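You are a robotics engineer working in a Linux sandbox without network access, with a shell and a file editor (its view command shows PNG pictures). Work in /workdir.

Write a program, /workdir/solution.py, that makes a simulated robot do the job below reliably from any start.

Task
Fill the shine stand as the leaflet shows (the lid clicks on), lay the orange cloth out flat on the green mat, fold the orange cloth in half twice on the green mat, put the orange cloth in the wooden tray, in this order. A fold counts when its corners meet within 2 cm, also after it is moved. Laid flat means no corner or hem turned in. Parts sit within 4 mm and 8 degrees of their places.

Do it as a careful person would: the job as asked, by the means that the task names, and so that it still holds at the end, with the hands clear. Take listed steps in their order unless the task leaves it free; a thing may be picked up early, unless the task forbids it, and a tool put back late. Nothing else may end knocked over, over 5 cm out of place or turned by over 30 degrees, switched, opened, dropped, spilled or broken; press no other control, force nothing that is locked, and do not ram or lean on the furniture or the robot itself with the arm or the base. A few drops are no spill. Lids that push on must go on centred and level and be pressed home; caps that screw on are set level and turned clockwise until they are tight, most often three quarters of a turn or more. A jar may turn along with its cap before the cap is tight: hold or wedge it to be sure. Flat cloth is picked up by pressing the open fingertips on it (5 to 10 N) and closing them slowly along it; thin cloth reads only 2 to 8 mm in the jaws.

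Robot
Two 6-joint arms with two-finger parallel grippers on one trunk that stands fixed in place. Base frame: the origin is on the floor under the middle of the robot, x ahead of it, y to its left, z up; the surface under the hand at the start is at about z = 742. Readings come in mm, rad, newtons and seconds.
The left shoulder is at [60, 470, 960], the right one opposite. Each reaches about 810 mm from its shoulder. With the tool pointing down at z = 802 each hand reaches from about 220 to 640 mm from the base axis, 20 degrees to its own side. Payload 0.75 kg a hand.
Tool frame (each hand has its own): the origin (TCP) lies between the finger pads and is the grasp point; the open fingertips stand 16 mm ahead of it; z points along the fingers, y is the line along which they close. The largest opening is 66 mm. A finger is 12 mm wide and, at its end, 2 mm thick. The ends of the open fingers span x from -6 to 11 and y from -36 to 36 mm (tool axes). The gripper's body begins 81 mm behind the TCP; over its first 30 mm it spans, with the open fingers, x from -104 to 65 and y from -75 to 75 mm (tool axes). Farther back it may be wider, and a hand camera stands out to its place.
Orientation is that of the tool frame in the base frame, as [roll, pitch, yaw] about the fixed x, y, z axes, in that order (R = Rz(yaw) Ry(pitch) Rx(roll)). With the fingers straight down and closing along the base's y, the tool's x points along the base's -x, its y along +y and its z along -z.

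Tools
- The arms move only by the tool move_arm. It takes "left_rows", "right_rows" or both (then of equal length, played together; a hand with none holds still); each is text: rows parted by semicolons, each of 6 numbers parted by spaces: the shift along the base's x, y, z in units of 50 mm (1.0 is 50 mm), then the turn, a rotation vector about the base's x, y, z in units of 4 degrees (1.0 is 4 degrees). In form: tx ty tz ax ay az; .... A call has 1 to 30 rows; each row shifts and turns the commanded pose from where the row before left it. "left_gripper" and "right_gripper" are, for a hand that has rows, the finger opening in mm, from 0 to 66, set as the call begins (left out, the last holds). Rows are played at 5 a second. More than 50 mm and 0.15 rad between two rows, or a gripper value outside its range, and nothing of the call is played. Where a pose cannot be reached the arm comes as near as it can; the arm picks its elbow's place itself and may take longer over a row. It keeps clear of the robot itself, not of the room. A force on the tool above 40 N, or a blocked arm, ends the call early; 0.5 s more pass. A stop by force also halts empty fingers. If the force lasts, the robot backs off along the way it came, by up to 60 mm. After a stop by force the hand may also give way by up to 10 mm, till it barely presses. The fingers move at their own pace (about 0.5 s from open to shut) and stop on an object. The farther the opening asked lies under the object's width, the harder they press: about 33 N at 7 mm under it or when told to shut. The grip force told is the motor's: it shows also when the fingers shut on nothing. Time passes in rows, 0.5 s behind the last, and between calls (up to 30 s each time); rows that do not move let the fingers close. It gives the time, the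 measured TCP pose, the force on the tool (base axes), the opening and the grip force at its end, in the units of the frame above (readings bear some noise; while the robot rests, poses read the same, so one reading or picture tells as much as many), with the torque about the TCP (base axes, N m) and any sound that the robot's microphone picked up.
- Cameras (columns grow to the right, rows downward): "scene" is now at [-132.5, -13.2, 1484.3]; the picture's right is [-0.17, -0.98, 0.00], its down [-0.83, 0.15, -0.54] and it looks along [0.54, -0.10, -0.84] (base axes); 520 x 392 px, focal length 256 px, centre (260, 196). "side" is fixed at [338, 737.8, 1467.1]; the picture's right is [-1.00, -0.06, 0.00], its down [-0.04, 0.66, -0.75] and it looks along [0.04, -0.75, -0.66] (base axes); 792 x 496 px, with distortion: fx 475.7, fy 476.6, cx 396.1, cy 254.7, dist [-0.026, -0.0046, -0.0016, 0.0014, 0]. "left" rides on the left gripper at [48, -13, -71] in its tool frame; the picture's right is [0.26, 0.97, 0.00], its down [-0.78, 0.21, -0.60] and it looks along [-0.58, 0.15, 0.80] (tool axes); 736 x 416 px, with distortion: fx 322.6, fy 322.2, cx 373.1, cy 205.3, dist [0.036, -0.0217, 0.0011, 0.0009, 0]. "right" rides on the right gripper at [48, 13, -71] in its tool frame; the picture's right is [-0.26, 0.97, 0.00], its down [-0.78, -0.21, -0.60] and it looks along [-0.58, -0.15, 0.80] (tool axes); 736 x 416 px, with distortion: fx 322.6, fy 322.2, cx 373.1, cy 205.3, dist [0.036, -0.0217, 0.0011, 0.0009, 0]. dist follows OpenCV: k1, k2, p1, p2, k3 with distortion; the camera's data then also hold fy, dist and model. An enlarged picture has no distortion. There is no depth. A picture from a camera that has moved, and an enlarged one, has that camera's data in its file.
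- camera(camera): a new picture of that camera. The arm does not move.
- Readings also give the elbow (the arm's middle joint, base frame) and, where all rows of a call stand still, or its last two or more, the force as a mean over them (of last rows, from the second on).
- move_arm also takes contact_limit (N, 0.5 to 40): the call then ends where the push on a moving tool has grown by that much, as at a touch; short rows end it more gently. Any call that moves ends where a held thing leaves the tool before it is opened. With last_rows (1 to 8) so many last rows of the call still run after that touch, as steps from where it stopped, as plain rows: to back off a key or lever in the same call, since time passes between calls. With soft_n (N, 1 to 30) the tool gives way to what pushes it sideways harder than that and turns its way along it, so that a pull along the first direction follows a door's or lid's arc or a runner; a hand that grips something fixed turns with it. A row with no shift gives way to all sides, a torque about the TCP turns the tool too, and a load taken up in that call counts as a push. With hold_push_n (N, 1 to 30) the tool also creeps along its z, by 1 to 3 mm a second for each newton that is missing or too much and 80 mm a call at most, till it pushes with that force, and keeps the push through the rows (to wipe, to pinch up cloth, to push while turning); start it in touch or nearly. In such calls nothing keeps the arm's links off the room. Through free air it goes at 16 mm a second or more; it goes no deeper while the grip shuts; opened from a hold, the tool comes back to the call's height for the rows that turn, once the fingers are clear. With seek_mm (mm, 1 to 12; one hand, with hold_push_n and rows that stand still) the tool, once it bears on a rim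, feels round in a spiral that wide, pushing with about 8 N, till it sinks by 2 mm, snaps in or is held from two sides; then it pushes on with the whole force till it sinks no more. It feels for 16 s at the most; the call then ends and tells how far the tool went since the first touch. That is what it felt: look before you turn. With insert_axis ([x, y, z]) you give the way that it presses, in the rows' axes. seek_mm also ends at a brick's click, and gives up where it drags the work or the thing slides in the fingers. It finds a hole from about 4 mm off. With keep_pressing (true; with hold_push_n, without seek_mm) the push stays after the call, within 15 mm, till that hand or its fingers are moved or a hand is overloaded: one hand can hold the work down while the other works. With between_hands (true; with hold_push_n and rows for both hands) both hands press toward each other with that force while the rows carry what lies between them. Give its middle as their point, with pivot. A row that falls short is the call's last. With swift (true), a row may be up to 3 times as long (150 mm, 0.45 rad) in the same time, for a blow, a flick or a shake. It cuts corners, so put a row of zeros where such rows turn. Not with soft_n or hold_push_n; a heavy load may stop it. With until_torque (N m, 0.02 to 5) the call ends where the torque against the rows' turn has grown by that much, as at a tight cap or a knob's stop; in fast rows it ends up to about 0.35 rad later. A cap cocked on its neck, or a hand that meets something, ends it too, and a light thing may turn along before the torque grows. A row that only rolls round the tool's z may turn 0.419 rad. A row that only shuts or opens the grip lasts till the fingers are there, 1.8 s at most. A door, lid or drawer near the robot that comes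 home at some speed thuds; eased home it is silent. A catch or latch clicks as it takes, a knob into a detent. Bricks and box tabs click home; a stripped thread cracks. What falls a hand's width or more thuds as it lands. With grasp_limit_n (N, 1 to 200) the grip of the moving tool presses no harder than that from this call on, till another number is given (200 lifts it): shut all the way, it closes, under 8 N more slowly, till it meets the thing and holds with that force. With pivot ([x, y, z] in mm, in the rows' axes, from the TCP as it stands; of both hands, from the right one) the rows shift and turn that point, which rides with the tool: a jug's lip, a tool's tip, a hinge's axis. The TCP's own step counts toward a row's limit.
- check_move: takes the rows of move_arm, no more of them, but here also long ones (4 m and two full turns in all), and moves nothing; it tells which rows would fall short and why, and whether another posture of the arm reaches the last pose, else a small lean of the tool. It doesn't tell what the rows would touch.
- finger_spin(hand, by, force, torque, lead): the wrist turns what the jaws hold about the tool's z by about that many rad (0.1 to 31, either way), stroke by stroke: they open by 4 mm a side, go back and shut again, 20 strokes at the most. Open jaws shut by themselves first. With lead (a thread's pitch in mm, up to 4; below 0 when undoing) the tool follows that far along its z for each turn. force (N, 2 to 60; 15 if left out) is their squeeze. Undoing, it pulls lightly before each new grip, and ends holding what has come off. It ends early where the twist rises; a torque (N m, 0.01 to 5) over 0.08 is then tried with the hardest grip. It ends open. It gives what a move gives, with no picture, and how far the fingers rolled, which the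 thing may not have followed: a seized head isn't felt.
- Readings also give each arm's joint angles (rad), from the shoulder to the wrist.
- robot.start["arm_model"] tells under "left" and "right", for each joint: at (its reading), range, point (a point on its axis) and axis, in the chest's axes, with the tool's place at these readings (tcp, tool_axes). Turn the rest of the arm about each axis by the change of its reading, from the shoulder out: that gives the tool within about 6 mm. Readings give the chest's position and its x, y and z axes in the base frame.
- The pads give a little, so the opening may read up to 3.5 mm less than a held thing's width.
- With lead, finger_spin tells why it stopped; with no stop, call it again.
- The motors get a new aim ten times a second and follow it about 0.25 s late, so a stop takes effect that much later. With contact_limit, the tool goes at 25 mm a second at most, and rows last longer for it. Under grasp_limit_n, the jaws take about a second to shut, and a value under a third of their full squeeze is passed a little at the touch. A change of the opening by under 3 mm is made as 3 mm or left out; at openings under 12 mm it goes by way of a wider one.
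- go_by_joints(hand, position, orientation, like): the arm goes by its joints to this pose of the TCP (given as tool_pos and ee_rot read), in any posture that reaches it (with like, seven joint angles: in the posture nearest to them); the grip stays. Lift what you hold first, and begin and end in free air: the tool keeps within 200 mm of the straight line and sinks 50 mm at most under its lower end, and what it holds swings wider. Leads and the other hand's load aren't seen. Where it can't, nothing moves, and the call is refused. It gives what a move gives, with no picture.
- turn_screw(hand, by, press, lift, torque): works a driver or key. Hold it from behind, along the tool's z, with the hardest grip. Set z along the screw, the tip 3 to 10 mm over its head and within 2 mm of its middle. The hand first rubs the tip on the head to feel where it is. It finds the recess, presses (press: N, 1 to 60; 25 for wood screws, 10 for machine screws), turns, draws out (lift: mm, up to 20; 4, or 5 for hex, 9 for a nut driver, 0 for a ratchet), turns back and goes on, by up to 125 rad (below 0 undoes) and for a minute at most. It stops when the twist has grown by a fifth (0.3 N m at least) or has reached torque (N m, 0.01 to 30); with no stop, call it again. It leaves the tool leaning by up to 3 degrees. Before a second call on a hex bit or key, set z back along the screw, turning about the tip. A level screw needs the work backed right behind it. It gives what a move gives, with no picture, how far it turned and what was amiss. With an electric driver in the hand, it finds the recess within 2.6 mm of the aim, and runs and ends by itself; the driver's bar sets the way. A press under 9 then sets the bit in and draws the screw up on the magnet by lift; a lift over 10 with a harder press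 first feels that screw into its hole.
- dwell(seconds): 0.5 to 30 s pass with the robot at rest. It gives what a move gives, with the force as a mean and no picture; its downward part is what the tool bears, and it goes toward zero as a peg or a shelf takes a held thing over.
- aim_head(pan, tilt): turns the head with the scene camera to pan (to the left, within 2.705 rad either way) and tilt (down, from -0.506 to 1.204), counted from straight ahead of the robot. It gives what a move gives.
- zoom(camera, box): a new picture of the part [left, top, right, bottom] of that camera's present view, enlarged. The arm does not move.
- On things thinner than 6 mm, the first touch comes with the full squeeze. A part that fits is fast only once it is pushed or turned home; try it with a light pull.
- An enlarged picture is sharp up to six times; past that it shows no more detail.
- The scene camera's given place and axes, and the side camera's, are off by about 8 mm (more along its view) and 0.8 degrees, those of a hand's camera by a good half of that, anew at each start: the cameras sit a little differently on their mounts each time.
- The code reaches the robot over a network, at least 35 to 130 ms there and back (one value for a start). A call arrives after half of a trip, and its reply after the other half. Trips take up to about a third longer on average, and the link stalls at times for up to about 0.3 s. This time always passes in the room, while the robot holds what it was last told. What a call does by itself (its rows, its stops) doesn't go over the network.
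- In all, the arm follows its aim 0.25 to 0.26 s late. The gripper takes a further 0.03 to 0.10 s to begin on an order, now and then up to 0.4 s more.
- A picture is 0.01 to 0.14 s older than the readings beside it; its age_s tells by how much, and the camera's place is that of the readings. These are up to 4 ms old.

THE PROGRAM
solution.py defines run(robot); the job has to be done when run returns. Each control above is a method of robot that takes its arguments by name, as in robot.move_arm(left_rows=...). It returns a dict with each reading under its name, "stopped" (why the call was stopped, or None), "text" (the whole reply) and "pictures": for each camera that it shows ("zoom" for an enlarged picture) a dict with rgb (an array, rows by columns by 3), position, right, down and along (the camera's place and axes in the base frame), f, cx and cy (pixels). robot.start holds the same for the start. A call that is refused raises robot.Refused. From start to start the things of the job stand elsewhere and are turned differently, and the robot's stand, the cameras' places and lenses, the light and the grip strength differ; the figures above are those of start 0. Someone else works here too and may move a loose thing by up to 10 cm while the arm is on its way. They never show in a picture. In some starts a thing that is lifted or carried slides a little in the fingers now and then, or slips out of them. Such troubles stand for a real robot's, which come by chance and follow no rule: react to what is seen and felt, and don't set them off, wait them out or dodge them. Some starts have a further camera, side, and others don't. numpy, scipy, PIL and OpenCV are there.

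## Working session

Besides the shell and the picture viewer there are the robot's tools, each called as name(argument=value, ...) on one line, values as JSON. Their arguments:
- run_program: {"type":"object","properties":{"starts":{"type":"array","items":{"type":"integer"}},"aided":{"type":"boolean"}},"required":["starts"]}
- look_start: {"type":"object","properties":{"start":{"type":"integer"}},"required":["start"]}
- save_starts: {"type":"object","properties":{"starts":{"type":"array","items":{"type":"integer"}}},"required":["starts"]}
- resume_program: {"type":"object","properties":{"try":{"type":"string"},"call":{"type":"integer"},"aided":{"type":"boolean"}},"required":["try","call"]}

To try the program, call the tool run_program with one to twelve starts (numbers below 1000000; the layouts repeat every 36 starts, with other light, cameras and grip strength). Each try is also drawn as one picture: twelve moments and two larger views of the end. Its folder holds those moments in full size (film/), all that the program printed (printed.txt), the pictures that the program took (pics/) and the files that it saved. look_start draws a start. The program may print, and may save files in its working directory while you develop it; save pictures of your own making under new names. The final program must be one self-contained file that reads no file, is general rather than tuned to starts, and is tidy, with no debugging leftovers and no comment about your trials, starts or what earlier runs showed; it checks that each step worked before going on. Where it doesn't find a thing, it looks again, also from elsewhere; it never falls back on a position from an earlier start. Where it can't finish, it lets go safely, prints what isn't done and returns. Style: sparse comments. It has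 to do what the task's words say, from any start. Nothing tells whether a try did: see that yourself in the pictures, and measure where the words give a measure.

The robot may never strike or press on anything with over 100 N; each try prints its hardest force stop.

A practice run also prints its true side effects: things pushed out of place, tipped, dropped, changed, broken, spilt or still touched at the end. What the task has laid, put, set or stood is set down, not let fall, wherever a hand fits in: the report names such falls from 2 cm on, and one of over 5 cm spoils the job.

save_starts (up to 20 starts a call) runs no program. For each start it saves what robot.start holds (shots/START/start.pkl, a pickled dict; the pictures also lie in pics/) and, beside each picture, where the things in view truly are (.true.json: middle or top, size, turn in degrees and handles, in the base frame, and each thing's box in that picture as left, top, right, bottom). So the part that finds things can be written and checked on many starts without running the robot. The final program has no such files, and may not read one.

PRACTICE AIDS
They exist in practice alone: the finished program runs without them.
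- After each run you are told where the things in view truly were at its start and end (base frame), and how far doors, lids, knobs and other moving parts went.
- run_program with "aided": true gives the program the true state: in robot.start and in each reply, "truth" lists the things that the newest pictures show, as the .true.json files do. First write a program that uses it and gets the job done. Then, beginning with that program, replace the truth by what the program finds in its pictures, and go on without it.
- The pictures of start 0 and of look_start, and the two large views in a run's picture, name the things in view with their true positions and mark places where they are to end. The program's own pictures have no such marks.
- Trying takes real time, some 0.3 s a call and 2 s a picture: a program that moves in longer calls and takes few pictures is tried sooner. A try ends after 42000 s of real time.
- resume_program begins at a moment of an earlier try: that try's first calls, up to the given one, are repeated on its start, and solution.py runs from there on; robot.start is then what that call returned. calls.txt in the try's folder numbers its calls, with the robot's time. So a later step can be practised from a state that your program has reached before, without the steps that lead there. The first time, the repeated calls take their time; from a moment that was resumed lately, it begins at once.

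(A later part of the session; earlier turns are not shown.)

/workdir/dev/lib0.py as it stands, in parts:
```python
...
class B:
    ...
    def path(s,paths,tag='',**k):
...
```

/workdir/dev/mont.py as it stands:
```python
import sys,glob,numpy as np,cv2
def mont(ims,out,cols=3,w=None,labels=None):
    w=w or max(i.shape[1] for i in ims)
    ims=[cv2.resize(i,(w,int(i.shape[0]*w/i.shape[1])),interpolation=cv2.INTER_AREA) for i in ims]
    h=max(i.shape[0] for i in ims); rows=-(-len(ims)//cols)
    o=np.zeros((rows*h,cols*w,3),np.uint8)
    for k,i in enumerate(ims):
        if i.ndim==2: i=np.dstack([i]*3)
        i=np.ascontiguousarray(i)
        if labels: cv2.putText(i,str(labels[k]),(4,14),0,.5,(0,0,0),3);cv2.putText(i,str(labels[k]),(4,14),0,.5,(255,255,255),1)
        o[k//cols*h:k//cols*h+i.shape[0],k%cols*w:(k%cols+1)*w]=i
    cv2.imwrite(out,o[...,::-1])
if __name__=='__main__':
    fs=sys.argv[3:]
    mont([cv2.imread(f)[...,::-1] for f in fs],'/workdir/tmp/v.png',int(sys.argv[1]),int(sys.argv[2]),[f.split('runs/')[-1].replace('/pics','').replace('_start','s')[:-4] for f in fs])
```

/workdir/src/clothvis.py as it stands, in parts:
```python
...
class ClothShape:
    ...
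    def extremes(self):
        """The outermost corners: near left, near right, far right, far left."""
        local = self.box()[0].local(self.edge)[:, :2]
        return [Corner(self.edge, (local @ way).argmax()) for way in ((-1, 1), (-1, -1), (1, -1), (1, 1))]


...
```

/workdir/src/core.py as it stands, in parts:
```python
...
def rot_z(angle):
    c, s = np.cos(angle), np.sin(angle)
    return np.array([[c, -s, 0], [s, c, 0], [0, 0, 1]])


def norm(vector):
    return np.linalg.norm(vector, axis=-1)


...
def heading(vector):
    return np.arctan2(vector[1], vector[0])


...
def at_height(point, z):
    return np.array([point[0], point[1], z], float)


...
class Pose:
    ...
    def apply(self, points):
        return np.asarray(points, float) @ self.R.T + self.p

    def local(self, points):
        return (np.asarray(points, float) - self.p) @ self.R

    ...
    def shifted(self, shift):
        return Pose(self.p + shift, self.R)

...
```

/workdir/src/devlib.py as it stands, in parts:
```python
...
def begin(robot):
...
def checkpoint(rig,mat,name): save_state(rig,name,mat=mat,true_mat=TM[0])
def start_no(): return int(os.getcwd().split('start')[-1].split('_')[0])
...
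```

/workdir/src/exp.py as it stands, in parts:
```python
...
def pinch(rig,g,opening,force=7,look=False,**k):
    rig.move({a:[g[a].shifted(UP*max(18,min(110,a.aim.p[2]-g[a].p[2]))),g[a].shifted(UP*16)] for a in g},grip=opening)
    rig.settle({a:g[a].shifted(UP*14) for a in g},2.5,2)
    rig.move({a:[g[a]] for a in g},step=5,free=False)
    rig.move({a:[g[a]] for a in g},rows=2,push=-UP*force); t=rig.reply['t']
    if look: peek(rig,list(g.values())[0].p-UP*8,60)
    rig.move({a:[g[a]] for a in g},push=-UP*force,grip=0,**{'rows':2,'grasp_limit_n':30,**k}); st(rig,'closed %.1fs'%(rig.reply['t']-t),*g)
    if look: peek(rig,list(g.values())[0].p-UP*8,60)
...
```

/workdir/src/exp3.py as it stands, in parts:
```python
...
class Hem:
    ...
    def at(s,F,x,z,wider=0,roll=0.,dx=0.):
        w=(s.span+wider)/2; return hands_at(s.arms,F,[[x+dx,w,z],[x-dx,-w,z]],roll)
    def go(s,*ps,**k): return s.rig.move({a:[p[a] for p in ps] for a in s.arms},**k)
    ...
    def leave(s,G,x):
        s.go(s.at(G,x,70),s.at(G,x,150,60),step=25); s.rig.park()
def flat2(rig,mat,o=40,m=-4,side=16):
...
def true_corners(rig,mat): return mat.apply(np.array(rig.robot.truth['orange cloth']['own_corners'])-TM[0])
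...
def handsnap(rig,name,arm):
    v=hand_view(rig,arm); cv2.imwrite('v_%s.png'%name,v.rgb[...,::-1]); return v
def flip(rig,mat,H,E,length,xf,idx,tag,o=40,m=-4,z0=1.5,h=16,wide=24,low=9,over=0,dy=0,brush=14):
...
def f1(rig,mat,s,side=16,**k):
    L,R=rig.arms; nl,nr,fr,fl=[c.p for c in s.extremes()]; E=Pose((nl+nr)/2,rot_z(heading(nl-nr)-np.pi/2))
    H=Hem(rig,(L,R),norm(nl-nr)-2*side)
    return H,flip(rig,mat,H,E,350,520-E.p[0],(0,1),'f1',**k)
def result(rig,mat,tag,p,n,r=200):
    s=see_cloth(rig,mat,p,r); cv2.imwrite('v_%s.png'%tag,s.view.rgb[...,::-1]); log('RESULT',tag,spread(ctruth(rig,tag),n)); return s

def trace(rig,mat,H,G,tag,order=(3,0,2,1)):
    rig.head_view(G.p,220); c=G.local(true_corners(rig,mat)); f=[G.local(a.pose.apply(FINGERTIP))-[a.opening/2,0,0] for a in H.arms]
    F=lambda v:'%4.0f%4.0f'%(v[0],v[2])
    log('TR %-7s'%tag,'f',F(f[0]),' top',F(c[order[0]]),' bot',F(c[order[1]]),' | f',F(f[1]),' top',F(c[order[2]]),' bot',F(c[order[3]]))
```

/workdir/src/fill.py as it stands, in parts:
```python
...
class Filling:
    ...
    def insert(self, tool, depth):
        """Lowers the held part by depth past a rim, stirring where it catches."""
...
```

run_program(starts=[0,2,3,4], aided=true)

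```text
start 0: the program ran to its end; ended at 73 s after 61 calls; force stops 0; side effects: none; picture: runs/029_start0/film.png
truly, at the start (base frame, mm): small wax tin middle [300.0, 303.0, 754.0], turned -103.0 degrees; white lotion bottle middle [324.0, 372.0, 775.0], turned -62.0 degrees; red shine brush middle [318.0, 179.0, 755.0], turned 57.0 degrees; dauber middle [405.0, 330.0, 797.0], turned -90.0 degrees; blue tin lid middle [480.0, 353.0, 745.0], turned -23.0 degrees; orange cloth middle [514.0, -100.0, 753.0], its own corners [[633.0, -42.0, 745.0], [636.0, -200.0, 743.0], [414.0, -211.0, 743.0], [396.0, 55.0, 743.0]], 52% lying open; green mat top [495.0, -100.0, 742.0], turned -90.0 degrees; wooden tray top [465.0, -450.0, 745.0], turned -90.0 degrees; steel shank middle [355.0, 450.0, 762.0], turned 0.0 degrees
truly, at the end (base frame, mm): small wax tin middle [300.0, 303.0, 754.0], turned -103.0 degrees; white lotion bottle middle [324.0, 372.0, 775.0], turned -62.0 degrees; red shine brush middle [318.0, 179.0, 755.0], turned 57.0 degrees; dauber middle [405.0, 330.0, 797.0], turned -90.0 degrees; blue tin lid middle [480.0, 353.0, 745.0], turned -23.0 degrees; orange cloth middle [450.0, -118.0, 745.0], its own corners [[545.0, 27.0, 744.0], [522.0, -262.0, 744.0], [531.0, -257.0, 759.0], [531.0, 33.0, 758.0]], 51% lying open; green mat top [495.0, -100.0, 742.0], turned -90.0 degrees; wooden tray top [465.0, -450.0, 745.0], turned -90.0 degrees; steel shank middle [355.0, 450.0, 762.0], turned 0.0 degrees; pale heel lift middle [355.0, 541.0, 763.0], turned -90.0 degrees; cork filler middle [460.0, 450.0, 762.0], turned 0.0 degrees; dark heel lift middle [355.0, 636.0, 763.0], turned -90.0 degrees; dark heel lift middle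 [460.0, 541.0, 763.0], turned -90.0 degrees; wooden tray middle [465.0, -450.0, 753.0], turned -90.0 degrees; pale heel lift middle [460.0, 636.0, 763.0], turned -90.0 degrees; steel toe plate middle [566.0, 538.0, 761.0], turned -90.0 degrees

start 2: the program ran to its end; ended at 72 s after 60 calls; force stops 0; side effects: none; picture: runs/029_start2/film.png
truly, at the start (base frame, mm): small wax tin middle [346.0, 220.0, 754.0], turned -91.0 degrees; white lotion bottle middle [277.0, 337.0, 775.0], turned 16.0 degrees; red shine brush middle [412.0, 205.0, 755.0], turned -93.0 degrees; dauber middle [405.0, 330.0, 797.0], turned -90.0 degrees; blue tin lid middle [487.0, 374.0, 745.0], turned 3.0 degrees; orange cloth middle [465.0, -57.0, 753.0], its own corners [[538.0, 55.0, 744.0], [622.0, -76.0, 743.0], [438.0, -206.0, 743.0], [276.0, 5.0, 743.0]], 52% lying open; green mat top [495.0, -100.0, 742.0], turned -90.0 degrees; wooden tray top [465.0, -450.0, 745.0], turned -90.0 degrees; steel shank middle [355.0, 450.0, 762.0], turned 0.0 degrees; cork filler middle [460.0, 450.0, 762.0], turned 0.0 degrees
truly, at the end (base frame, mm): small wax tin middle [346.0, 220.0, 754.0], turned -91.0 degrees; white lotion bottle middle [277.0, 337.0, 775.0], turned 16.0 degrees; red shine brush middle [412.0, 205.0, 755.0], turned -93.0 degrees; dauber middle [405.0, 330.0, 797.0], turned -90.0 degrees; blue tin lid middle [487.0, 374.0, 745.0], turned 3.0 degrees; orange cloth middle [450.0, -113.0, 745.0], its own corners [[538.0, 36.0, 744.0], [530.0, -253.0, 743.0], [527.0, -252.0, 756.0], [490.0, 41.0, 747.0]], 48% lying open; green mat top [495.0, -100.0, 742.0], turned -90.0 degrees; wooden tray top [465.0, -450.0, 745.0], turned -90.0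 degrees; steel shank middle [355.0, 450.0, 762.0], turned 0.0 degrees; pale heel lift middle [355.0, 541.0, 763.0], turned -90.0 degrees; cork filler middle [460.0, 450.0, 762.0], turned 0.0 degrees; dark heel lift middle [355.0, 636.0, 763.0], turned -90.0 degrees; dark heel lift middle [460.0, 541.0, 763.0], turned -90.0 degrees; wooden tray middle [465.0, -450.0, 753.0], turned -90.0 degrees; pale heel lift middle [460.0, 636.0, 763.0], turned -90.0 degrees; steel toe plate middle [566.0, 538.0, 761.0], turned -90.0 degrees

start 3: the program ran to its end; ended at 75 s after 60 calls; force stops 0; side effects: none; picture: runs/029_start3/film.png
truly, at the start (base frame, mm): small wax tin middle [305.0, 183.0, 754.0], turned 148.0 degrees; white lotion bottle middle [502.0, 366.0, 775.0], turned 154.0 degrees; red shine brush middle [406.0, 233.0, 755.0], turned -81.0 degrees; dauber middle [405.0, 330.0, 797.0], turned -90.0 degrees; blue tin lid middle [332.0, 305.0, 745.0], turned -2.0 degrees; orange cloth middle [461.0, -102.0, 753.0], its own corners [[550.0, -2.0, 744.0], [613.0, -147.0, 743.0], [410.0, -242.0, 743.0], [287.0, -8.0, 743.0]], 52% lying open; green mat top [495.0, -100.0, 742.0], turned -90.0 degrees; wooden tray top [465.0, -450.0, 745.0], turned -90.0 degrees; steel shank middle [355.0, 450.0, 762.0], turned 0.0 degrees; cork filler middle [460.0, 450.0, 762.0], turned 0.0 degrees; pale heel lift middle [355.0, 541.0, 763.0], turned -90.0 degrees; dark heel lift middle [460.0, 541.0, 763.0], turned -90.0 degrees
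truly, at the end (base frame, mm): small wax tin middle [305.0, 183.0, 754.0], turned 148.0 degrees; white lotion bottle middle [502.0, 366.0, 775.0], turned 154.0 degrees; red shine brush middle [406.0, 233.0, 755.0], turned -81.0 degrees; dauber middle [405.0, 330.0, 797.0], turned -90.0 degrees; blue tin lid middle [332.0, 305.0, 745.0], turned -2.0 degrees; orange cloth middle [449.0, -101.0, 745.0], its own corners [[537.0, 50.0, 744.0], [526.0, -247.0, 743.0], [501.0, -244.0, 748.0], [497.0, 53.0, 748.0]], 48% lying open; green mat top [495.0, -100.0, 742.0], turned -90.0 degrees; wooden tray top [465.0, -450.0, 745.0], turned -90.0 degrees; steel shank middle [355.0, 450.0, 762.0], turned 0.0 degrees; pale heel lift middle [355.0, 541.0, 763.0], turned -90.0 degrees; dark heel lift middle [355.0, 636.0, 763.0], turned -90.0 degrees; cork filler middle [460.0, 450.0, 762.0], turned 0.0 degrees; dark heel lift middle [460.0, 541.0, 763.0], turned -90.0 degrees; wooden tray middle [465.0, -450.0, 753.0], turned -90.0 degrees; pale heel lift middle [460.0, 636.0, 763.0], turned -90.0 degrees; steel toe plate middle [566.0, 538.0, 761.0], turned -90.0 degrees

start 4: the program ran to its end; ended at 78 s after 64 calls; force stops 0; side effects: none; picture: runs/029_start4/film.png
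truly, at the start (base frame, mm): small wax tin middle [480.0, 358.0, 754.0], turned 55.0 degrees; white lotion bottle middle [297.0, 305.0, 775.0], turned -129.0 degrees; red shine brush middle [370.0, 193.0, 755.0], turned 87.0 degrees; dauber middle [405.0, 330.0, 797.0], turned -90.0 degrees; blue tin lid middle [298.0, 380.0, 745.0], turned 7.0 degrees; orange cloth middle [519.0, -73.0, 753.0], its own corners [[587.0, 42.0, 745.0], [676.0, -89.0, 743.0], [500.0, -219.0, 743.0], [331.0, -14.0, 743.0]], 52% lying open; green mat top [495.0, -100.0, 742.0], turned -90.0 degrees; wooden tray top [465.0, -450.0, 745.0], turned -90.0 degrees; cork filler middle [460.0, 450.0, 762.0], turned 0.0 degrees; steel shank middle [355.0, 450.0, 762.0], turned 0.0 degrees; dark heel lift middle [460.0, 541.0, 763.0], turned -90.0 degrees; pale heel lift middle [355.0, 541.0, 763.0], turned -90.0 degrees; steel toe plate middle [566.0, 538.0, 761.0], turned -90.0 degrees
truly, at the end (base frame, mm): small wax tin middle [480.0, 358.0, 754.0], turned 55.0 degrees; white lotion bottle middle [297.0, 305.0, 775.0], turned -129.0 degrees; red shine brush middle [370.0, 193.0, 755.0], turned 87.0 degrees; dauber middle [405.0, 330.0, 797.0], turned -90.0 degrees; blue tin lid middle [298.0, 380.0, 745.0], turned 7.0 degrees; orange cloth middle [456.0, -103.0, 745.0], its own corners [[541.0, 47.0, 743.0], [532.0, -245.0, 743.0], [514.0, -241.0, 746.0], [513.0, 55.0, 756.0]], 47% lying open; green mat top [495.0, -100.0, 742.0], turned -90.0 degrees; wooden tray top [465.0, -450.0, 745.0], turned -90.0 degrees; steel shank middle [355.0, 450.0, 762.0], turned 0.0 degrees; pale heel lift middle [355.0, 541.0, 763.0], turned -90.0 degrees; dark heel lift middle [355.0, 636.0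, 763.0], turned -90.0 degrees; cork filler middle [460.0, 450.0, 762.0], turned 0.0 degrees; dark heel lift middle [460.0, 541.0, 763.0], turned -90.0 degrees; wooden tray middle [465.0, -450.0, 753.0], turned -90.0 degrees; pale heel lift middle [460.0, 636.0, 763.0], turned -90.0 degrees; steel toe plate middle [566.0, 538.0, 761.0], turned -90.0 degrees
```

```bash
cd /workdir && for n in 0 2 3 4; do echo "== $n"; grep -E "RESULT|TEXT|STOP|^TR |state" runs/029_start$n/log.txt | cut -c1-150; done; python3 dev/mont.py 4 480 runs/029_start{0,2,3,4}/v_{a,b,c,d}.png
```

```text
== 0
state flat at call 21
TR over    f  -36  11  top  -36   6  bot    2   2  | f  -39  11  top  -38  10  bot    0   3
TR open    f  -61  11  top  -31  13  bot    2   2  | f  -60  11  top  -56   4  bot   -0   3
TR free    f  -61  70  top  -31  13  bot    2   2  | f  -60  67  top  -56   4  bot   -0   3
TR step    f  -43  11  top  -32  13  bot    2   2  | f  -44   9  top  -43   5  bot    0   3
TR step    f  -37   7  top  -27  15  bot    4   2  | f  -35   7  top  -33   5  bot    0   3
TR step    f  -26  13  top  -26  16  bot    3   2  | f  -28   8  top  -26   5  bot    0   3
TR step    f  -20  10  top  -19  17  bot    3   2  | f  -20   8  top  -19   5  bot    0   3
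TR step    f  -15   9  top   -8  15  bot    5   1  | f  -14   8  top  -13   6  bot   -1   3
TR step    f   -9  11  top    2  12  bot   10   1  | f   -8   6  top   -9   5  bot    0   2
TR step    f   -6  10  top    6   7  bot   14   2  | f   -6   4  top   -7   3  bot    1   1
TR press   f   -5  10  top    7   6  bot   15   1  | f   -6   3  top   -7   2  bot    1   0
TR end     f   -5  66  top   -1  16  bot   13   2  | f   -7  58  top    9  17  bot    0   2
RESULT fold1 xy 15 3d 21 [[-14, 6, 14], [9, 5, 15]]
state fold1 at call 61
== 2
state flat at call 20
TR over    f  -36  17  top  -36  14  bot    1   2  | f  -39  13  top  -38  13  bot   -0   1
TR open    f  -60  18  top  -43  10  bot    1   2  | f  -61  13  top  -24  32  bot   -0   1
TR free    f  -62  69  top  -48   4  bot    1   2  | f  -60  71  top  -20  29  bot   -0   1
TR step    f  -43  20  top  -48   4  bot    1   2  | f  -42  17  top  -13  23  bot   -0   1
TR step    f  -34  19  top  -43   7  bot    1   2  | f  -34  17  top  -14  23  bot   -0   1
TR step    f  -26  18  top  -38  11  bot    1   2  | f  -26  17  top  -13  19  bot   -0   1
TR step    f  -19  20  top  -47   5  bot    1   2  | f  -19  18  top  -11  20  bot   -0   1
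TR step    f  -13  17  top  -47   5  bot    1   2  | f  -12  16  top   -5  16  bot   -0   1
TR step    f   -7  12  top  -48   5  bot    1   2  | f   -7  10  top    4  16  bot   -0   1
TR step    f   -5   7  top  -48   5  bot    1   0  | f   -6   3  top    5  16  bot    1   1
TR press   f   -3   7  top  -47   5  bot    1   0  | f   -6   2  top    7  15  bot    1   0
TR end     f   -6  59  top  -48   5  bot    0   2  | f   -4  61  top   -3  14  bot    0   1
RESULT fold1 xy 48 3d 48 [[-48, 5, 3], [-3, 1, 13]]
state fold1 at call 60
== 3
state flat at call 20
TR over    f  -38   8  top  -38   5  bot    9   2  | f  -38   5  top  -36   6  bot   -1   1
TR open    f  -62   4  top  -51   5  bot    8   2  | f  -60   4  top  -46   4  bot   -1   1
TR free    f  -60  70  top  -51   5  bot    7   2  | f  -61  69  top  -47   5  bot   -2   1
TR step    f  -41  12  top  -41   5  bot    7   2  | f  -43  12  top  -43   5  bot   -2   1
TR step    f  -34  13  top  -34   5  bot    8   2  | f  -35  13  top  -32   6  bot   -2   1
TR step    f  -26  17  top  -29   6  bot    8   2  | f  -27  17  top  -26  12  bot   -2   1
TR step    f  -16  23  top  -31   6  bot    8   2  | f  -20  18  top  -21  10  bot   -2   1
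TR step    f  -12  17  top  -31   6  bot    8   2  | f  -14  16  top  -20   6  bot   -2   1
TR step    f   -7  12  top  -31   6  bot    8   2  | f   -9  10  top  -20   6  bot    0   1
TR step    f   -2  10  top  -31   6  bot    8   2  | f   -6   4  top  -25   4  bot    2   1
TR press   f   -4   6  top  -31   6  bot    7   0  | f   -6   1  top  -25   8  bot    1   0
TR end     f   -6  62  top  -32   6  bot    8   2  | f   -7  58  top  -25   6  bot    0   1
RESULT fold1 xy 40 3d 40 [[-40, 3, 4], [-25, 3, 5]]
state fold1 at call 60
== 4
state flat at call 22
TR over    f  -37  27  top  -36  25  bot    6   1  | f  -38  28  top  -37  28  bot   -1   1
TR open    f  -61  27  top  -33   6  bot    6   1  | f  -59  28  top  -44   5  bot   -1   1
TR free    f  -62  72  top  -33   6  bot    6   1  | f  -62  70  top  -44   5  bot   -1   1
TR step    f  -41  11  top  -33   6  bot    6   1  | f  -42  10  top  -41   5  bot   -1   1
TR step    f  -34  12  top  -33   6  bot    6   1  | f  -34  10  top  -32   5  bot   -1   1
TR step    f  -26  12  top  -26   6  bot    6   1  | f  -27  12  top  -22   6  bot   -1   1
TR step    f  -19  14  top  -22   8  bot    6   1  | f  -18  16  top  -17  11  bot   -1   1
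TR step    f  -13  16  top  -20  12  bot    6   1  | f  -12  14  top  -14   5  bot   -1   1
TR step    f  -10   8  top  -20   6  bot    6   1  | f   -7  11  top  -12   5  bot    0   1
TR step    f   -6   7  top  -16   6  bot   10   0  | f   -5   5  top   -9   3  bot    6   1
TR press   f   -6   8  top  -16   6  bot   10   1  | f   -5   3  top  -10   2  bot    6   0
TR end     f   -7  55  top  -20  14  bot    8   1  | f   -7  58  top  -14   4  bot    4   1
RESULT fold1 xy 29 3d 32 [[-28, 8, 13], [-18, 4, 3]]
state fold1 at call 64
```

View /workdir/tmp/v.png

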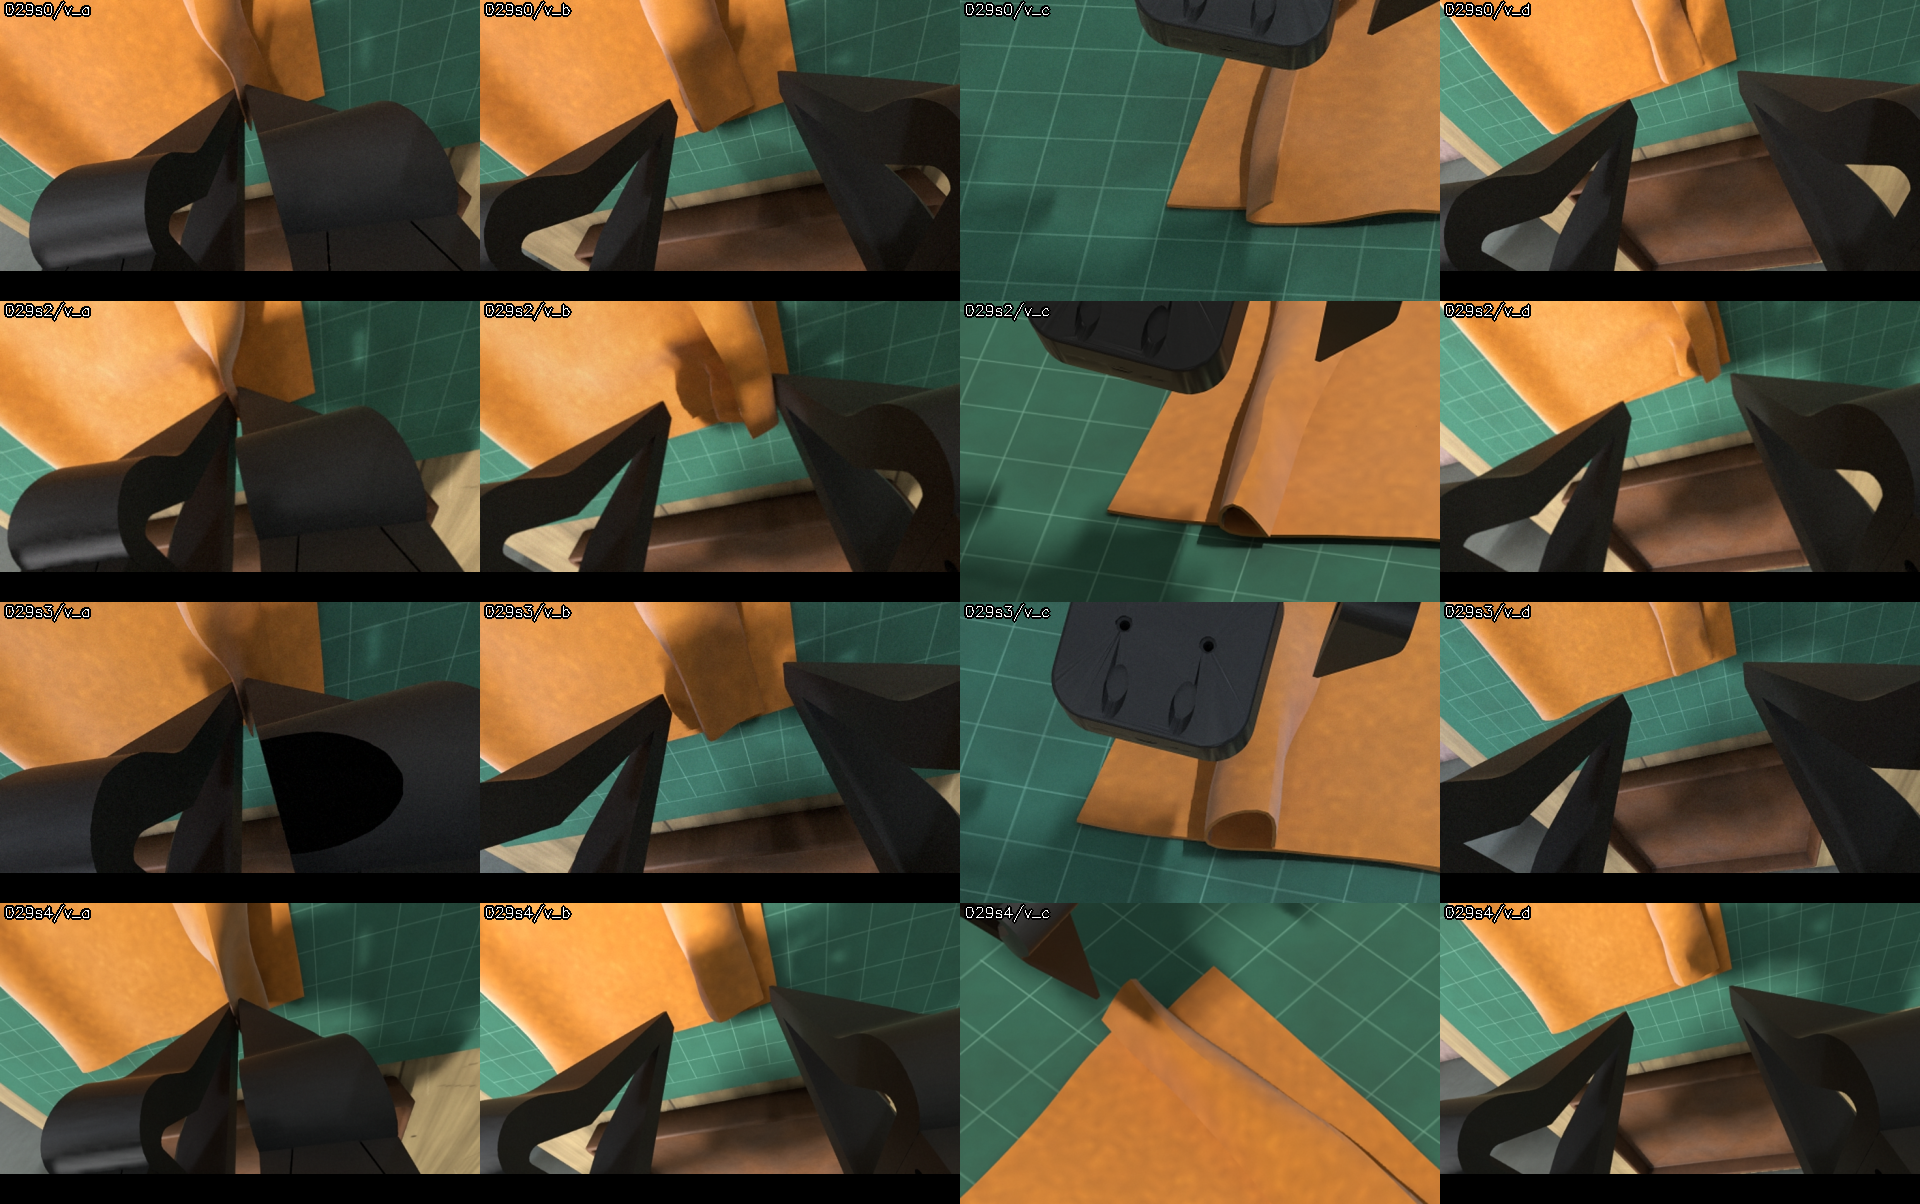

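```bash
cd /workdir
cat > src/exp4.py <<'E'
from exp3 import *
def unroll(H,G,x,h,wide=24,end=14):
    H.go(H.at(G,x,h),grip=wide,rows=1); H.go(H.at(G,x+36+end,h),step=10)
def regrip(H,G,x,h,z):
    H.go(H.at(G,x,h),grip=24,rows=1); H.go(H.at(G,x+24,h),H.at(G,x+20,z),step=8)
    H.go(H.at(G,x+20,z),grip=0,rows=1); st(H.rig,'regrip')
def press(H,G,x,z,wide=24):
    H.go(H.at(G,x+wide/2+9,z+12),H.at(G,x+wide/2+12,z+6),H.at(G,x+wide/2+13,z),step=4,free=False); H.go(H.at(G,x+wide/2+13,z),rows=2,push=-UP*4)
def finish(rig,mat,H,G,how,z,order,tag,x=-30):
    T=lambda t:trace(rig,mat,H,G,t,order); h=z+15
    if how in('brush','press'):
        unroll(H,G,x,h,end=4 if how=='press' else 14)
        if how=='press': T('unroll'); press(H,G,x+18,z); T('press')
    else:
        regrip(H,G,x,h,z+5); T('regrip'); handsnap(rig,tag+'regrip',rig.right); c=-12
        if how=='dance':
            H.go(H.at(G,c-12,z+28),H.at(G,c-40,z+30),H.at(G,c-75,z+16),step=15); T('back'); handsnap(rig,tag+'back',rig.right)
            H.go(H.at(G,c-40,z+34),H.at(G,c-10,z+25),step=15)
        H.go(H.at(G,c,z+7),step=8); T('set'); H.go(H.at(G,c+16,z+7),grip=40,rows=2)
    H.go({a:a.aim.shifted(UP*50) for a in H.arms},step=15); T('end'); H.leave(G,0)
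def fast1(rig,mat,s):
    L,R=rig.arms; nl,nr,fr,fl=[c.p for c in s.extremes()]; E=Pose((nl+nr)/2,rot_z(heading(nl-nr)-np.pi/2)); H=Hem(rig,(L,R),norm(nl-nr)-32)
    G=Pose((fl+fr)/2,rot_z(heading(fl-fr)-np.pi/2)); H.go(H.at(E,16,150,60),H.at(E,16,70,10),grip=40); g=H.at(E,16,1.5); H.span-=3
    way=[H.at(E,25,35),H.at(E,90,105),H.at(G,-165,140),H.at(G,-70,80),H.at(G,-42,42),H.at(G,-30,18)]; b=H.at(G,20,18)
    pinch(rig,g,40); t=rig.reply['t']; H.go(*way,step=49); H.go(way[-1],grip=24); log('TR held',rig.reply['t']-t); H.go(b,step=10)
    H.go({a:a.aim.shifted(UP*50) for a in H.arms},step=15); trace(rig,mat,H,G,'end'); H.leave(G,0); return G
def f2(rig,mat,s,near=24,far=24,**k):
    L,R=rig.arms; nl,nr,fr,fl=s.extremes(); box,size=s.box()
    def on_edge(x):
        q=box.local(s.edge); q=q[(abs(q[:,0]-x)<5)&(q[:,1]>0)]; return at_height(box.apply([x,q[:,1].max(),0]),MAT_Z)
    c=true_corners(rig,mat)
    a,b=on_edge(box.local(c[0])[0]-far),on_edge(box.local(nl.p)[0]+near)
    E=Pose((a+b)/2,rot_z(heading(a-b)-np.pi/2)); H=Hem(rig,(R,L),norm(a-b)); H.corner=E.local(c[0])[1]-1.5; log('span',H.span)
    return H,flip(rig,mat,H,E,290,150,(1,),'f2',z0=2.5,h=21,**k)
E
cat > solution.py <<'E'
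import sys; sys.path.insert(0,'/workdir/src')
from exp4 import *
def run(robot):
    rig,mat=begin(robot); n=start_no()
    s=flat2(rig,mat); checkpoint(rig,mat,'flat')
    a,b={1:('fast',0),0:('brush','brush'),2:('press','press'),3:('regrip','regrip'),4:('dance','dance'),10:('dance','press')}[n]
    if a=='fast': G=fast1(rig,mat,s)
    else: H,G=f1(rig,mat,s,h=18,over=6); G=G@Pose([-6,0,0]); finish(rig,mat,H,G,a,3,(3,0,2,1),'f1')
    s=result(rig,mat,'fold1',G.apply([-85,0,0]),1); checkpoint(rig,mat,'fold1')
    if not b: return
    H,G=f2(rig,mat,s,over=6); G=G@Pose([-6,0,0]); finish(rig,mat,H,G,b,6,(0,1,3,2),'f2')
    s=result(rig,mat,'fold2',G.apply([-70,0,0]),2,140); checkpoint(rig,mat,'fold2')
E
```

```text
(no output)
```

run_program(starts=[0,1,2,3,4,10], aided=true)

```text
start 0: the program crashed; ended at 78 s after 45 calls; force stops 0; side effects: sh cloth is still touched; picture: runs/030_start0/film.png
truly, at the start (base frame, mm): small wax tin middle [300.0, 303.0, 754.0], turned -103.0 degrees; white lotion bottle middle [324.0, 372.0, 775.0], turned -62.0 degrees; red shine brush middle [318.0, 179.0, 755.0], turned 57.0 degrees; dauber middle [405.0, 330.0, 797.0], turned -90.0 degrees; blue tin lid middle [480.0, 353.0, 745.0], turned -23.0 degrees; orange cloth middle [514.0, -100.0, 753.0], its own corners [[633.0, -42.0, 745.0], [636.0, -200.0, 743.0], [414.0, -211.0, 743.0], [396.0, 55.0, 743.0]], 52% lying open; green mat top [495.0, -100.0, 742.0], turned -90.0 degrees; wooden tray top [465.0, -450.0, 745.0], turned -90.0 degrees; steel shank middle [355.0, 450.0, 762.0], turned 0.0 degrees
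truly, at the end (base frame, mm): small wax tin middle [300.0, 303.0, 754.0], turned -103.0 degrees; white lotion bottle middle [324.0, 372.0, 775.0], turned -62.0 degrees; red shine brush middle [318.0, 179.0, 755.0], turned 57.0 degrees; dauber middle [405.0, 330.0, 797.0], turned -90.0 degrees; blue tin lid middle [480.0, 353.0, 745.0], turned -23.0 degrees; orange cloth middle [448.0, -101.0, 749.0], its own corners [[525.0, 53.0, 744.0], [522.0, -244.0, 743.0], [540.0, -241.0, 754.0], [509.0, 54.0, 763.0]], 49% lying open; green mat top [495.0, -100.0, 742.0], turned -90.0 degrees; wooden tray top [465.0, -450.0, 745.0], turned -90.0 degrees; leaflet middle [831.0, 83.0, 873.0], turned -91.0 degrees; steel shank middle [355.0, 450.0, 762.0], turned 0.0 degrees; cork filler middle [460.0, 450.0, 762.0], turned 0.0 degrees
Traceback (most recent call last):
  File "solution.py", line 11, in run
    H,G=f2(rig,mat,s,over=6); G=G@Pose([-6,0,0]); finish(rig,mat,H,G,b,6,(0,1,3,2),'f2')
        ~~^^^^^^^^^^^^^^^^^^
  File "/workdir/src/exp4.py", line 34, in f2
    return H,flip(rig,mat,H,E,290,150,(1,),'f2',z0=2.5,h=21,**k)
             ~~~~^^^^^^^^^^^^^^^^^^^^^^^^^^^^^^^^^^^^^^^^^^^^^^^
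  File "/workdir/src/exp3.py", line 63, in flip
    if not H.take(E,o,m,z0): raise Trouble('pinch')
                             ^^^^^^^^^^^^^^^^^^^^^^
core.Trouble: pinch

start 1: the program ran to its end; ended at 56 s after 33 calls; force stops 0; side effects: none; picture: runs/030_start1/film.png
truly, at the start (base frame, mm): small wax tin middle [241.0, 160.0, 754.0], turned 138.0 degrees; white lotion bottle middle [260.0, 334.0, 775.0], turned 57.0 degrees; red shine brush middle [347.0, 161.0, 756.0], turned 128.0 degrees; dauber middle [355.0, 330.0, 797.0], turned -90.0 degrees; blue tin lid middle [252.0, 263.0, 745.0], turned 96.0 degrees; orange cloth middle [457.0, -59.0, 753.0], its own corners [[545.0, 43.0, 744.0], [607.0, -102.0, 743.0], [417.0, -199.0, 743.0], [280.0, 29.0, 743.0]], 52% lying open; green mat top [445.0, -100.0, 742.0], turned -90.0 degrees; wooden tray top [415.0, -450.0, 745.0], turned -90.0 degrees; cork filler middle [410.0, 450.0, 762.0], turned 0.0 degrees; steel shank middle [305.0, 450.0, 762.0], turned 0.0 degrees; dark heel lift middle [410.0, 541.0, 763.0], turned -90.0 degrees; steel toe plate middle [516.0, 538.0, 761.0], turned -90.0 degrees; pale heel lift middle [305.0, 541.0, 763.0], turned -90.0 degrees; pale heel lift middle [410.0, 636.0, 763.0], turned -90.0 degrees; ribbed top piece middle [515.0, 636.0, 763.0], turned -90.0 degrees; dark heel lift middle [305.0, 636.0, 763.0], turned -90.0 degrees
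truly, at the end (base frame, mm): small wax tin middle [241.0, 160.0, 754.0], turned 138.0 degrees; white lotion bottle middle [260.0, 334.0, 775.0], turned 57.0 degrees; red shine brush middle [347.0, 161.0, 756.0], turned 128.0 degrees; dauber middle [355.0, 330.0, 797.0], turned -90.0 degrees; blue tin lid middle [252.0, 263.0, 745.0], turned 96.0 degrees; orange cloth middle [517.0, -111.0, 745.0], its own corners [[599.0, 36.0, 744.0], [585.0, -256.0, 743.0], [618.0, -244.0, 754.0], [593.0, 45.0, 760.0]], 55% lying open; green mat top [445.0, -100.0, 742.0], turned -90.0 degrees; wooden tray top [415.0, -450.0, 745.0], turned -90.0 degrees; steel shank middle [305.0, 450.0, 762.0], turned 0.0 degrees; pale heel lift middle [305.0, 541.0, 763.0], turned -90.0 degrees; cork filler middle [410.0, 450.0, 762.0], turned 0.0 degrees; dark heel lift middle [410.0, 541.0, 763.0], turned -90.0 degrees; wooden tray middle [415.0, -450.0, 753.0], turned -90.0 degrees; dark heel lift middle [305.0, 636.0, 763.0], turned -90.0 degrees; pale heel lift middle [410.0, 636.0, 763.0], turned -90.0 degrees; steel toe plate middle [516.0, 538.0, 761.0], turned -90.0 degrees

start 2: the program crashed; ended at 78 s after 47 calls; force stops 0; side effects: sh cloth is still touched; picture: runs/030_start2/film.png
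truly, at the start (base frame, mm): small wax tin middle [346.0, 220.0, 754.0], turned -91.0 degrees; white lotion bottle middle [277.0, 337.0, 775.0], turned 16.0 degrees; red shine brush middle [412.0, 205.0, 755.0], turned -93.0 degrees; dauber middle [405.0, 330.0, 797.0], turned -90.0 degrees; blue tin lid middle [487.0, 374.0, 745.0], turned 3.0 degrees; orange cloth middle [465.0, -57.0, 753.0], its own corners [[538.0, 55.0, 744.0], [622.0, -76.0, 743.0], [438.0, -206.0, 743.0], [276.0, 5.0, 743.0]], 52% lying open; green mat top [495.0, -100.0, 742.0], turned -90.0 degrees; wooden tray top [465.0, -450.0, 745.0], turned -90.0 degrees; steel shank middle [355.0, 450.0, 762.0], turned 0.0 degrees; cork filler middle [460.0, 450.0, 762.0], turned 0.0 degrees
truly, at the end (base frame, mm): small wax tin middle [346.0, 220.0, 754.0], turned -91.0 degrees; white lotion bottle middle [277.0, 337.0, 775.0], turned 16.0 degrees; red shine brush middle [412.0, 205.0, 755.0], turned -93.0 degrees; dauber middle [405.0, 330.0, 797.0], turned -90.0 degrees; blue tin lid middle [487.0, 374.0, 745.0], turned 3.0 degrees; orange cloth middle [446.0, -96.0, 750.0], its own corners [[531.0, 57.0, 744.0], [520.0, -239.0, 743.0], [492.0, -236.0, 747.0], [514.0, 52.0, 755.0]], 44% lying open; green mat top [495.0, -100.0, 742.0], turned -90.0 degrees; wooden tray top [465.0, -450.0, 745.0], turned -90.0 degrees; leaflet middle [831.0, 47.0, 873.0], turned -89.0 degrees; steel shank middle [355.0, 450.0, 762.0], turned 0.0 degrees; cork filler middle [460.0, 450.0, 762.0], turned 0.0 degrees
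Traceback (most recent call last):
  File "solution.py", line 11, in run
    H,G=f2(rig,mat,s,over=6); G=G@Pose([-6,0,0]); finish(rig,mat,H,G,b,6,(0,1,3,2),'f2')
        ~~^^^^^^^^^^^^^^^^^^
  File "/workdir/src/exp4.py", line 34, in f2
    return H,flip(rig,mat,H,E,290,150,(1,),'f2',z0=2.5,h=21,**k)
             ~~~~^^^^^^^^^^^^^^^^^^^^^^^^^^^^^^^^^^^^^^^^^^^^^^^
  File "/workdir/src/exp3.py", line 63, in flip
    if not H.take(E,o,m,z0): raise Trouble('pinch')
                             ^^^^^^^^^^^^^^^^^^^^^^
core.Trouble: pinch

start 3: the program ran to its end; ended at 110 s after 65 calls; force stops 0; side effects: none; picture: runs/030_start3/film.png
truly, at the start (base frame, mm): small wax tin middle [305.0, 183.0, 754.0], turned 148.0 degrees; white lotion bottle middle [502.0, 366.0, 775.0], turned 154.0 degrees; red shine brush middle [406.0, 233.0, 755.0], turned -81.0 degrees; dauber middle [405.0, 330.0, 797.0], turned -90.0 degrees; blue tin lid middle [332.0, 305.0, 745.0], turned -2.0 degrees; orange cloth middle [461.0, -102.0, 753.0], its own corners [[550.0, -2.0, 744.0], [613.0, -147.0, 743.0], [410.0, -242.0, 743.0], [287.0, -8.0, 743.0]], 52% lying open; green mat top [495.0, -100.0, 742.0], turned -90.0 degrees; wooden tray top [465.0, -450.0, 745.0], turned -90.0 degrees; steel shank middle [355.0, 450.0, 762.0], turned 0.0 degrees; cork filler middle [460.0, 450.0, 762.0], turned 0.0 degrees; pale heel lift middle [355.0, 541.0, 763.0], turned -90.0 degrees; dark heel lift middle [460.0, 541.0, 763.0], turned -90.0 degrees
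truly, at the end (base frame, mm): small wax tin middle [305.0, 183.0, 754.0], turned 148.0 degrees; white lotion bottle middle [502.0, 366.0, 775.0], turned 154.0 degrees; red shine brush middle [406.0, 233.0, 755.0], turned -81.0 degrees; dauber middle [405.0, 330.0, 797.0], turned -90.0 degrees; blue tin lid middle [332.0, 305.0, 745.0], turned -2.0 degrees; orange cloth middle [436.0, -55.0, 749.0], its own corners [[443.0, -11.0, 759.0], [521.0, -111.0, 743.0], [510.0, -108.0, 749.0], [501.0, -122.0, 753.0]], 24% lying open; green mat top [495.0, -100.0, 742.0], turned -90.0 degrees; wooden tray top [465.0, -450.0, 745.0], turned -90.0 degrees; steel shank middle [355.0, 450.0, 762.0], turned 0.0 degrees; pale heel lift middle [355.0, 541.0, 763.0], turned -90.0 degrees; dark heel lift middle [355.0, 636.0, 763.0], turned -90.0 degrees; cork filler middle [460.0, 450.0, 762.0], turned 0.0 degrees; dark heel lift middle [460.0, 541.0, 763.0], turned -90.0 degrees; wooden tray middle [465.0, -450.0, 753.0], turned -90.0 degrees; pale heel lift middle [460.0, 636.0, 763.0], turned -90.0 degrees; steel toe plate middle [566.0, 538.0, 761.0], turned -90.0 degrees

start 4: the program crashed; ended at 98 s after 55 calls; force stops 0; side effects: sh cloth is still touched; picture: runs/030_start4/film.png
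truly, at the start (base frame, mm): small wax tin middle [480.0, 358.0, 754.0], turned 55.0 degrees; white lotion bottle middle [297.0, 305.0, 775.0], turned -129.0 degrees; red shine brush middle [370.0, 193.0, 755.0], turned 87.0 degrees; dauber middle [405.0, 330.0, 797.0], turned -90.0 degrees; blue tin lid middle [298.0, 380.0, 745.0], turned 7.0 degrees; orange cloth middle [519.0, -73.0, 753.0], its own corners [[587.0, 42.0, 745.0], [676.0, -89.0, 743.0], [500.0, -219.0, 743.0], [331.0, -14.0, 743.0]], 52% lying open; green mat top [495.0, -100.0, 742.0], turned -90.0 degrees; wooden tray top [465.0, -450.0, 745.0], turned -90.0 degrees; cork filler middle [460.0, 450.0, 762.0], turned 0.0 degrees; steel shank middle [355.0, 450.0, 762.0], turned 0.0 degrees; dark heel lift middle [460.0, 541.0, 763.0], turned -90.0 degrees; pale heel lift middle [355.0, 541.0, 763.0], turned -90.0 degrees; steel toe plate middle [566.0, 538.0, 761.0], turned -90.0 degrees
truly, at the end (base frame, mm): small wax tin middle [480.0, 358.0, 754.0], turned 55.0 degrees; white lotion bottle middle [297.0, 305.0, 775.0], turned -129.0 degrees; red shine brush middle [370.0, 193.0, 755.0], turned 87.0 degrees; dauber middle [405.0, 330.0, 797.0], turned -90.0 degrees; blue tin lid middle [298.0, 380.0, 745.0], turned 7.0 degrees; orange cloth middle [447.0, -111.0, 750.0], its own corners [[531.0, 43.0, 743.0], [522.0, -256.0, 743.0], [507.0, -251.0, 761.0], [468.0, 38.0, 762.0]], 45% lying open; green mat top [495.0, -100.0, 742.0], turned -90.0 degrees; wooden tray top [465.0, -450.0, 745.0], turned -90.0 degrees; leaflet middle [829.0, 100.0, 873.0], turned -90.0 degrees; steel shank middle [355.0, 450.0, 762.0], turned 0.0 degrees; wooden tray middle [465.0, -450.0, 753.0],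 turned -90.0 degrees
Traceback (most recent call last):
  File "solution.py", line 11, in run
    H,G=f2(rig,mat,s,over=6); G=G@Pose([-6,0,0]); finish(rig,mat,H,G,b,6,(0,1,3,2),'f2')
        ~~^^^^^^^^^^^^^^^^^^
  File "/workdir/src/exp4.py", line 34, in f2
    return H,flip(rig,mat,H,E,290,150,(1,),'f2',z0=2.5,h=21,**k)
             ~~~~^^^^^^^^^^^^^^^^^^^^^^^^^^^^^^^^^^^^^^^^^^^^^^^
  File "/workdir/src/exp3.py", line 63, in flip
    if not H.take(E,o,m,z0): raise Trouble('pinch')
                             ^^^^^^^^^^^^^^^^^^^^^^
core.Trouble: pinch

start 10: the program crashed; ended at 94 s after 54 calls; force stops 0; side effects: sh cloth is still touched; picture: runs/030_start10/film.png
truly, at the start (base frame, mm): small wax tin middle [313.0, 166.0, 754.0], turned 143.0 degrees; white lotion bottle middle [367.0, 384.0, 775.0], turned 167.0 degrees; red shine brush middle [405.0, 229.0, 755.0], turned -80.0 degrees; dauber middle [405.0, 330.0, 797.0], turned -90.0 degrees; blue tin lid middle [320.0, 289.0, 745.0], turned -137.0 degrees; orange cloth middle [512.0, -76.0, 753.0], its own corners [[587.0, 34.0, 743.0], [668.0, -104.0, 743.0], [482.0, -224.0, 743.0], [328.0, -9.0, 745.0]], 52% lying open; green mat top [495.0, -100.0, 742.0], turned -90.0 degrees; wooden tray top [465.0, -450.0, 745.0], turned -90.0 degrees; steel shank middle [355.0, 450.0, 762.0], turned 0.0 degrees; cork filler middle [460.0, 450.0, 762.0], turned 0.0 degrees
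truly, at the end (base frame, mm): small wax tin middle [313.0, 166.0, 754.0], turned 143.0 degrees; white lotion bottle middle [367.0, 384.0, 775.0], turned 167.0 degrees; red shine brush middle [405.0, 229.0, 755.0], turned -80.0 degrees; dauber middle [405.0, 330.0, 797.0], turned -90.0 degrees; blue tin lid middle [320.0, 289.0, 745.0], turned -137.0 degrees; orange cloth middle [456.0, -95.0, 749.0], its own corners [[532.0, 59.0, 743.0], [530.0, -239.0, 743.0], [546.0, -234.0, 755.0], [529.0, 65.0, 748.0]], 50% lying open; green mat top [495.0, -100.0, 742.0], turned -90.0 degrees; wooden tray top [465.0, -450.0, 745.0], turned -90.0 degrees; leaflet middle [830.0, 115.0, 873.0], turned -91.0 degrees; steel shank middle [355.0, 450.0, 762.0], turned 0.0 degrees; cork filler middle [460.0, 450.0, 762.0], turned 0.0 degrees
Traceback (most recent call last):
  File "solution.py", line 11, in run
    H,G=f2(rig,mat,s,over=6); G=G@Pose([-6,0,0]); finish(rig,mat,H,G,b,6,(0,1,3,2),'f2')
        ~~^^^^^^^^^^^^^^^^^^
  File "/workdir/src/exp4.py", line 34, in f2
    return H,flip(rig,mat,H,E,290,150,(1,),'f2',z0=2.5,h=21,**k)
             ~~~~^^^^^^^^^^^^^^^^^^^^^^^^^^^^^^^^^^^^^^^^^^^^^^^
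  File "/workdir/src/exp3.py", line 63, in flip
    if not H.take(E,o,m,z0): raise Trouble('pinch')
                             ^^^^^^^^^^^^^^^^^^^^^^
core.Trouble: pinch
```

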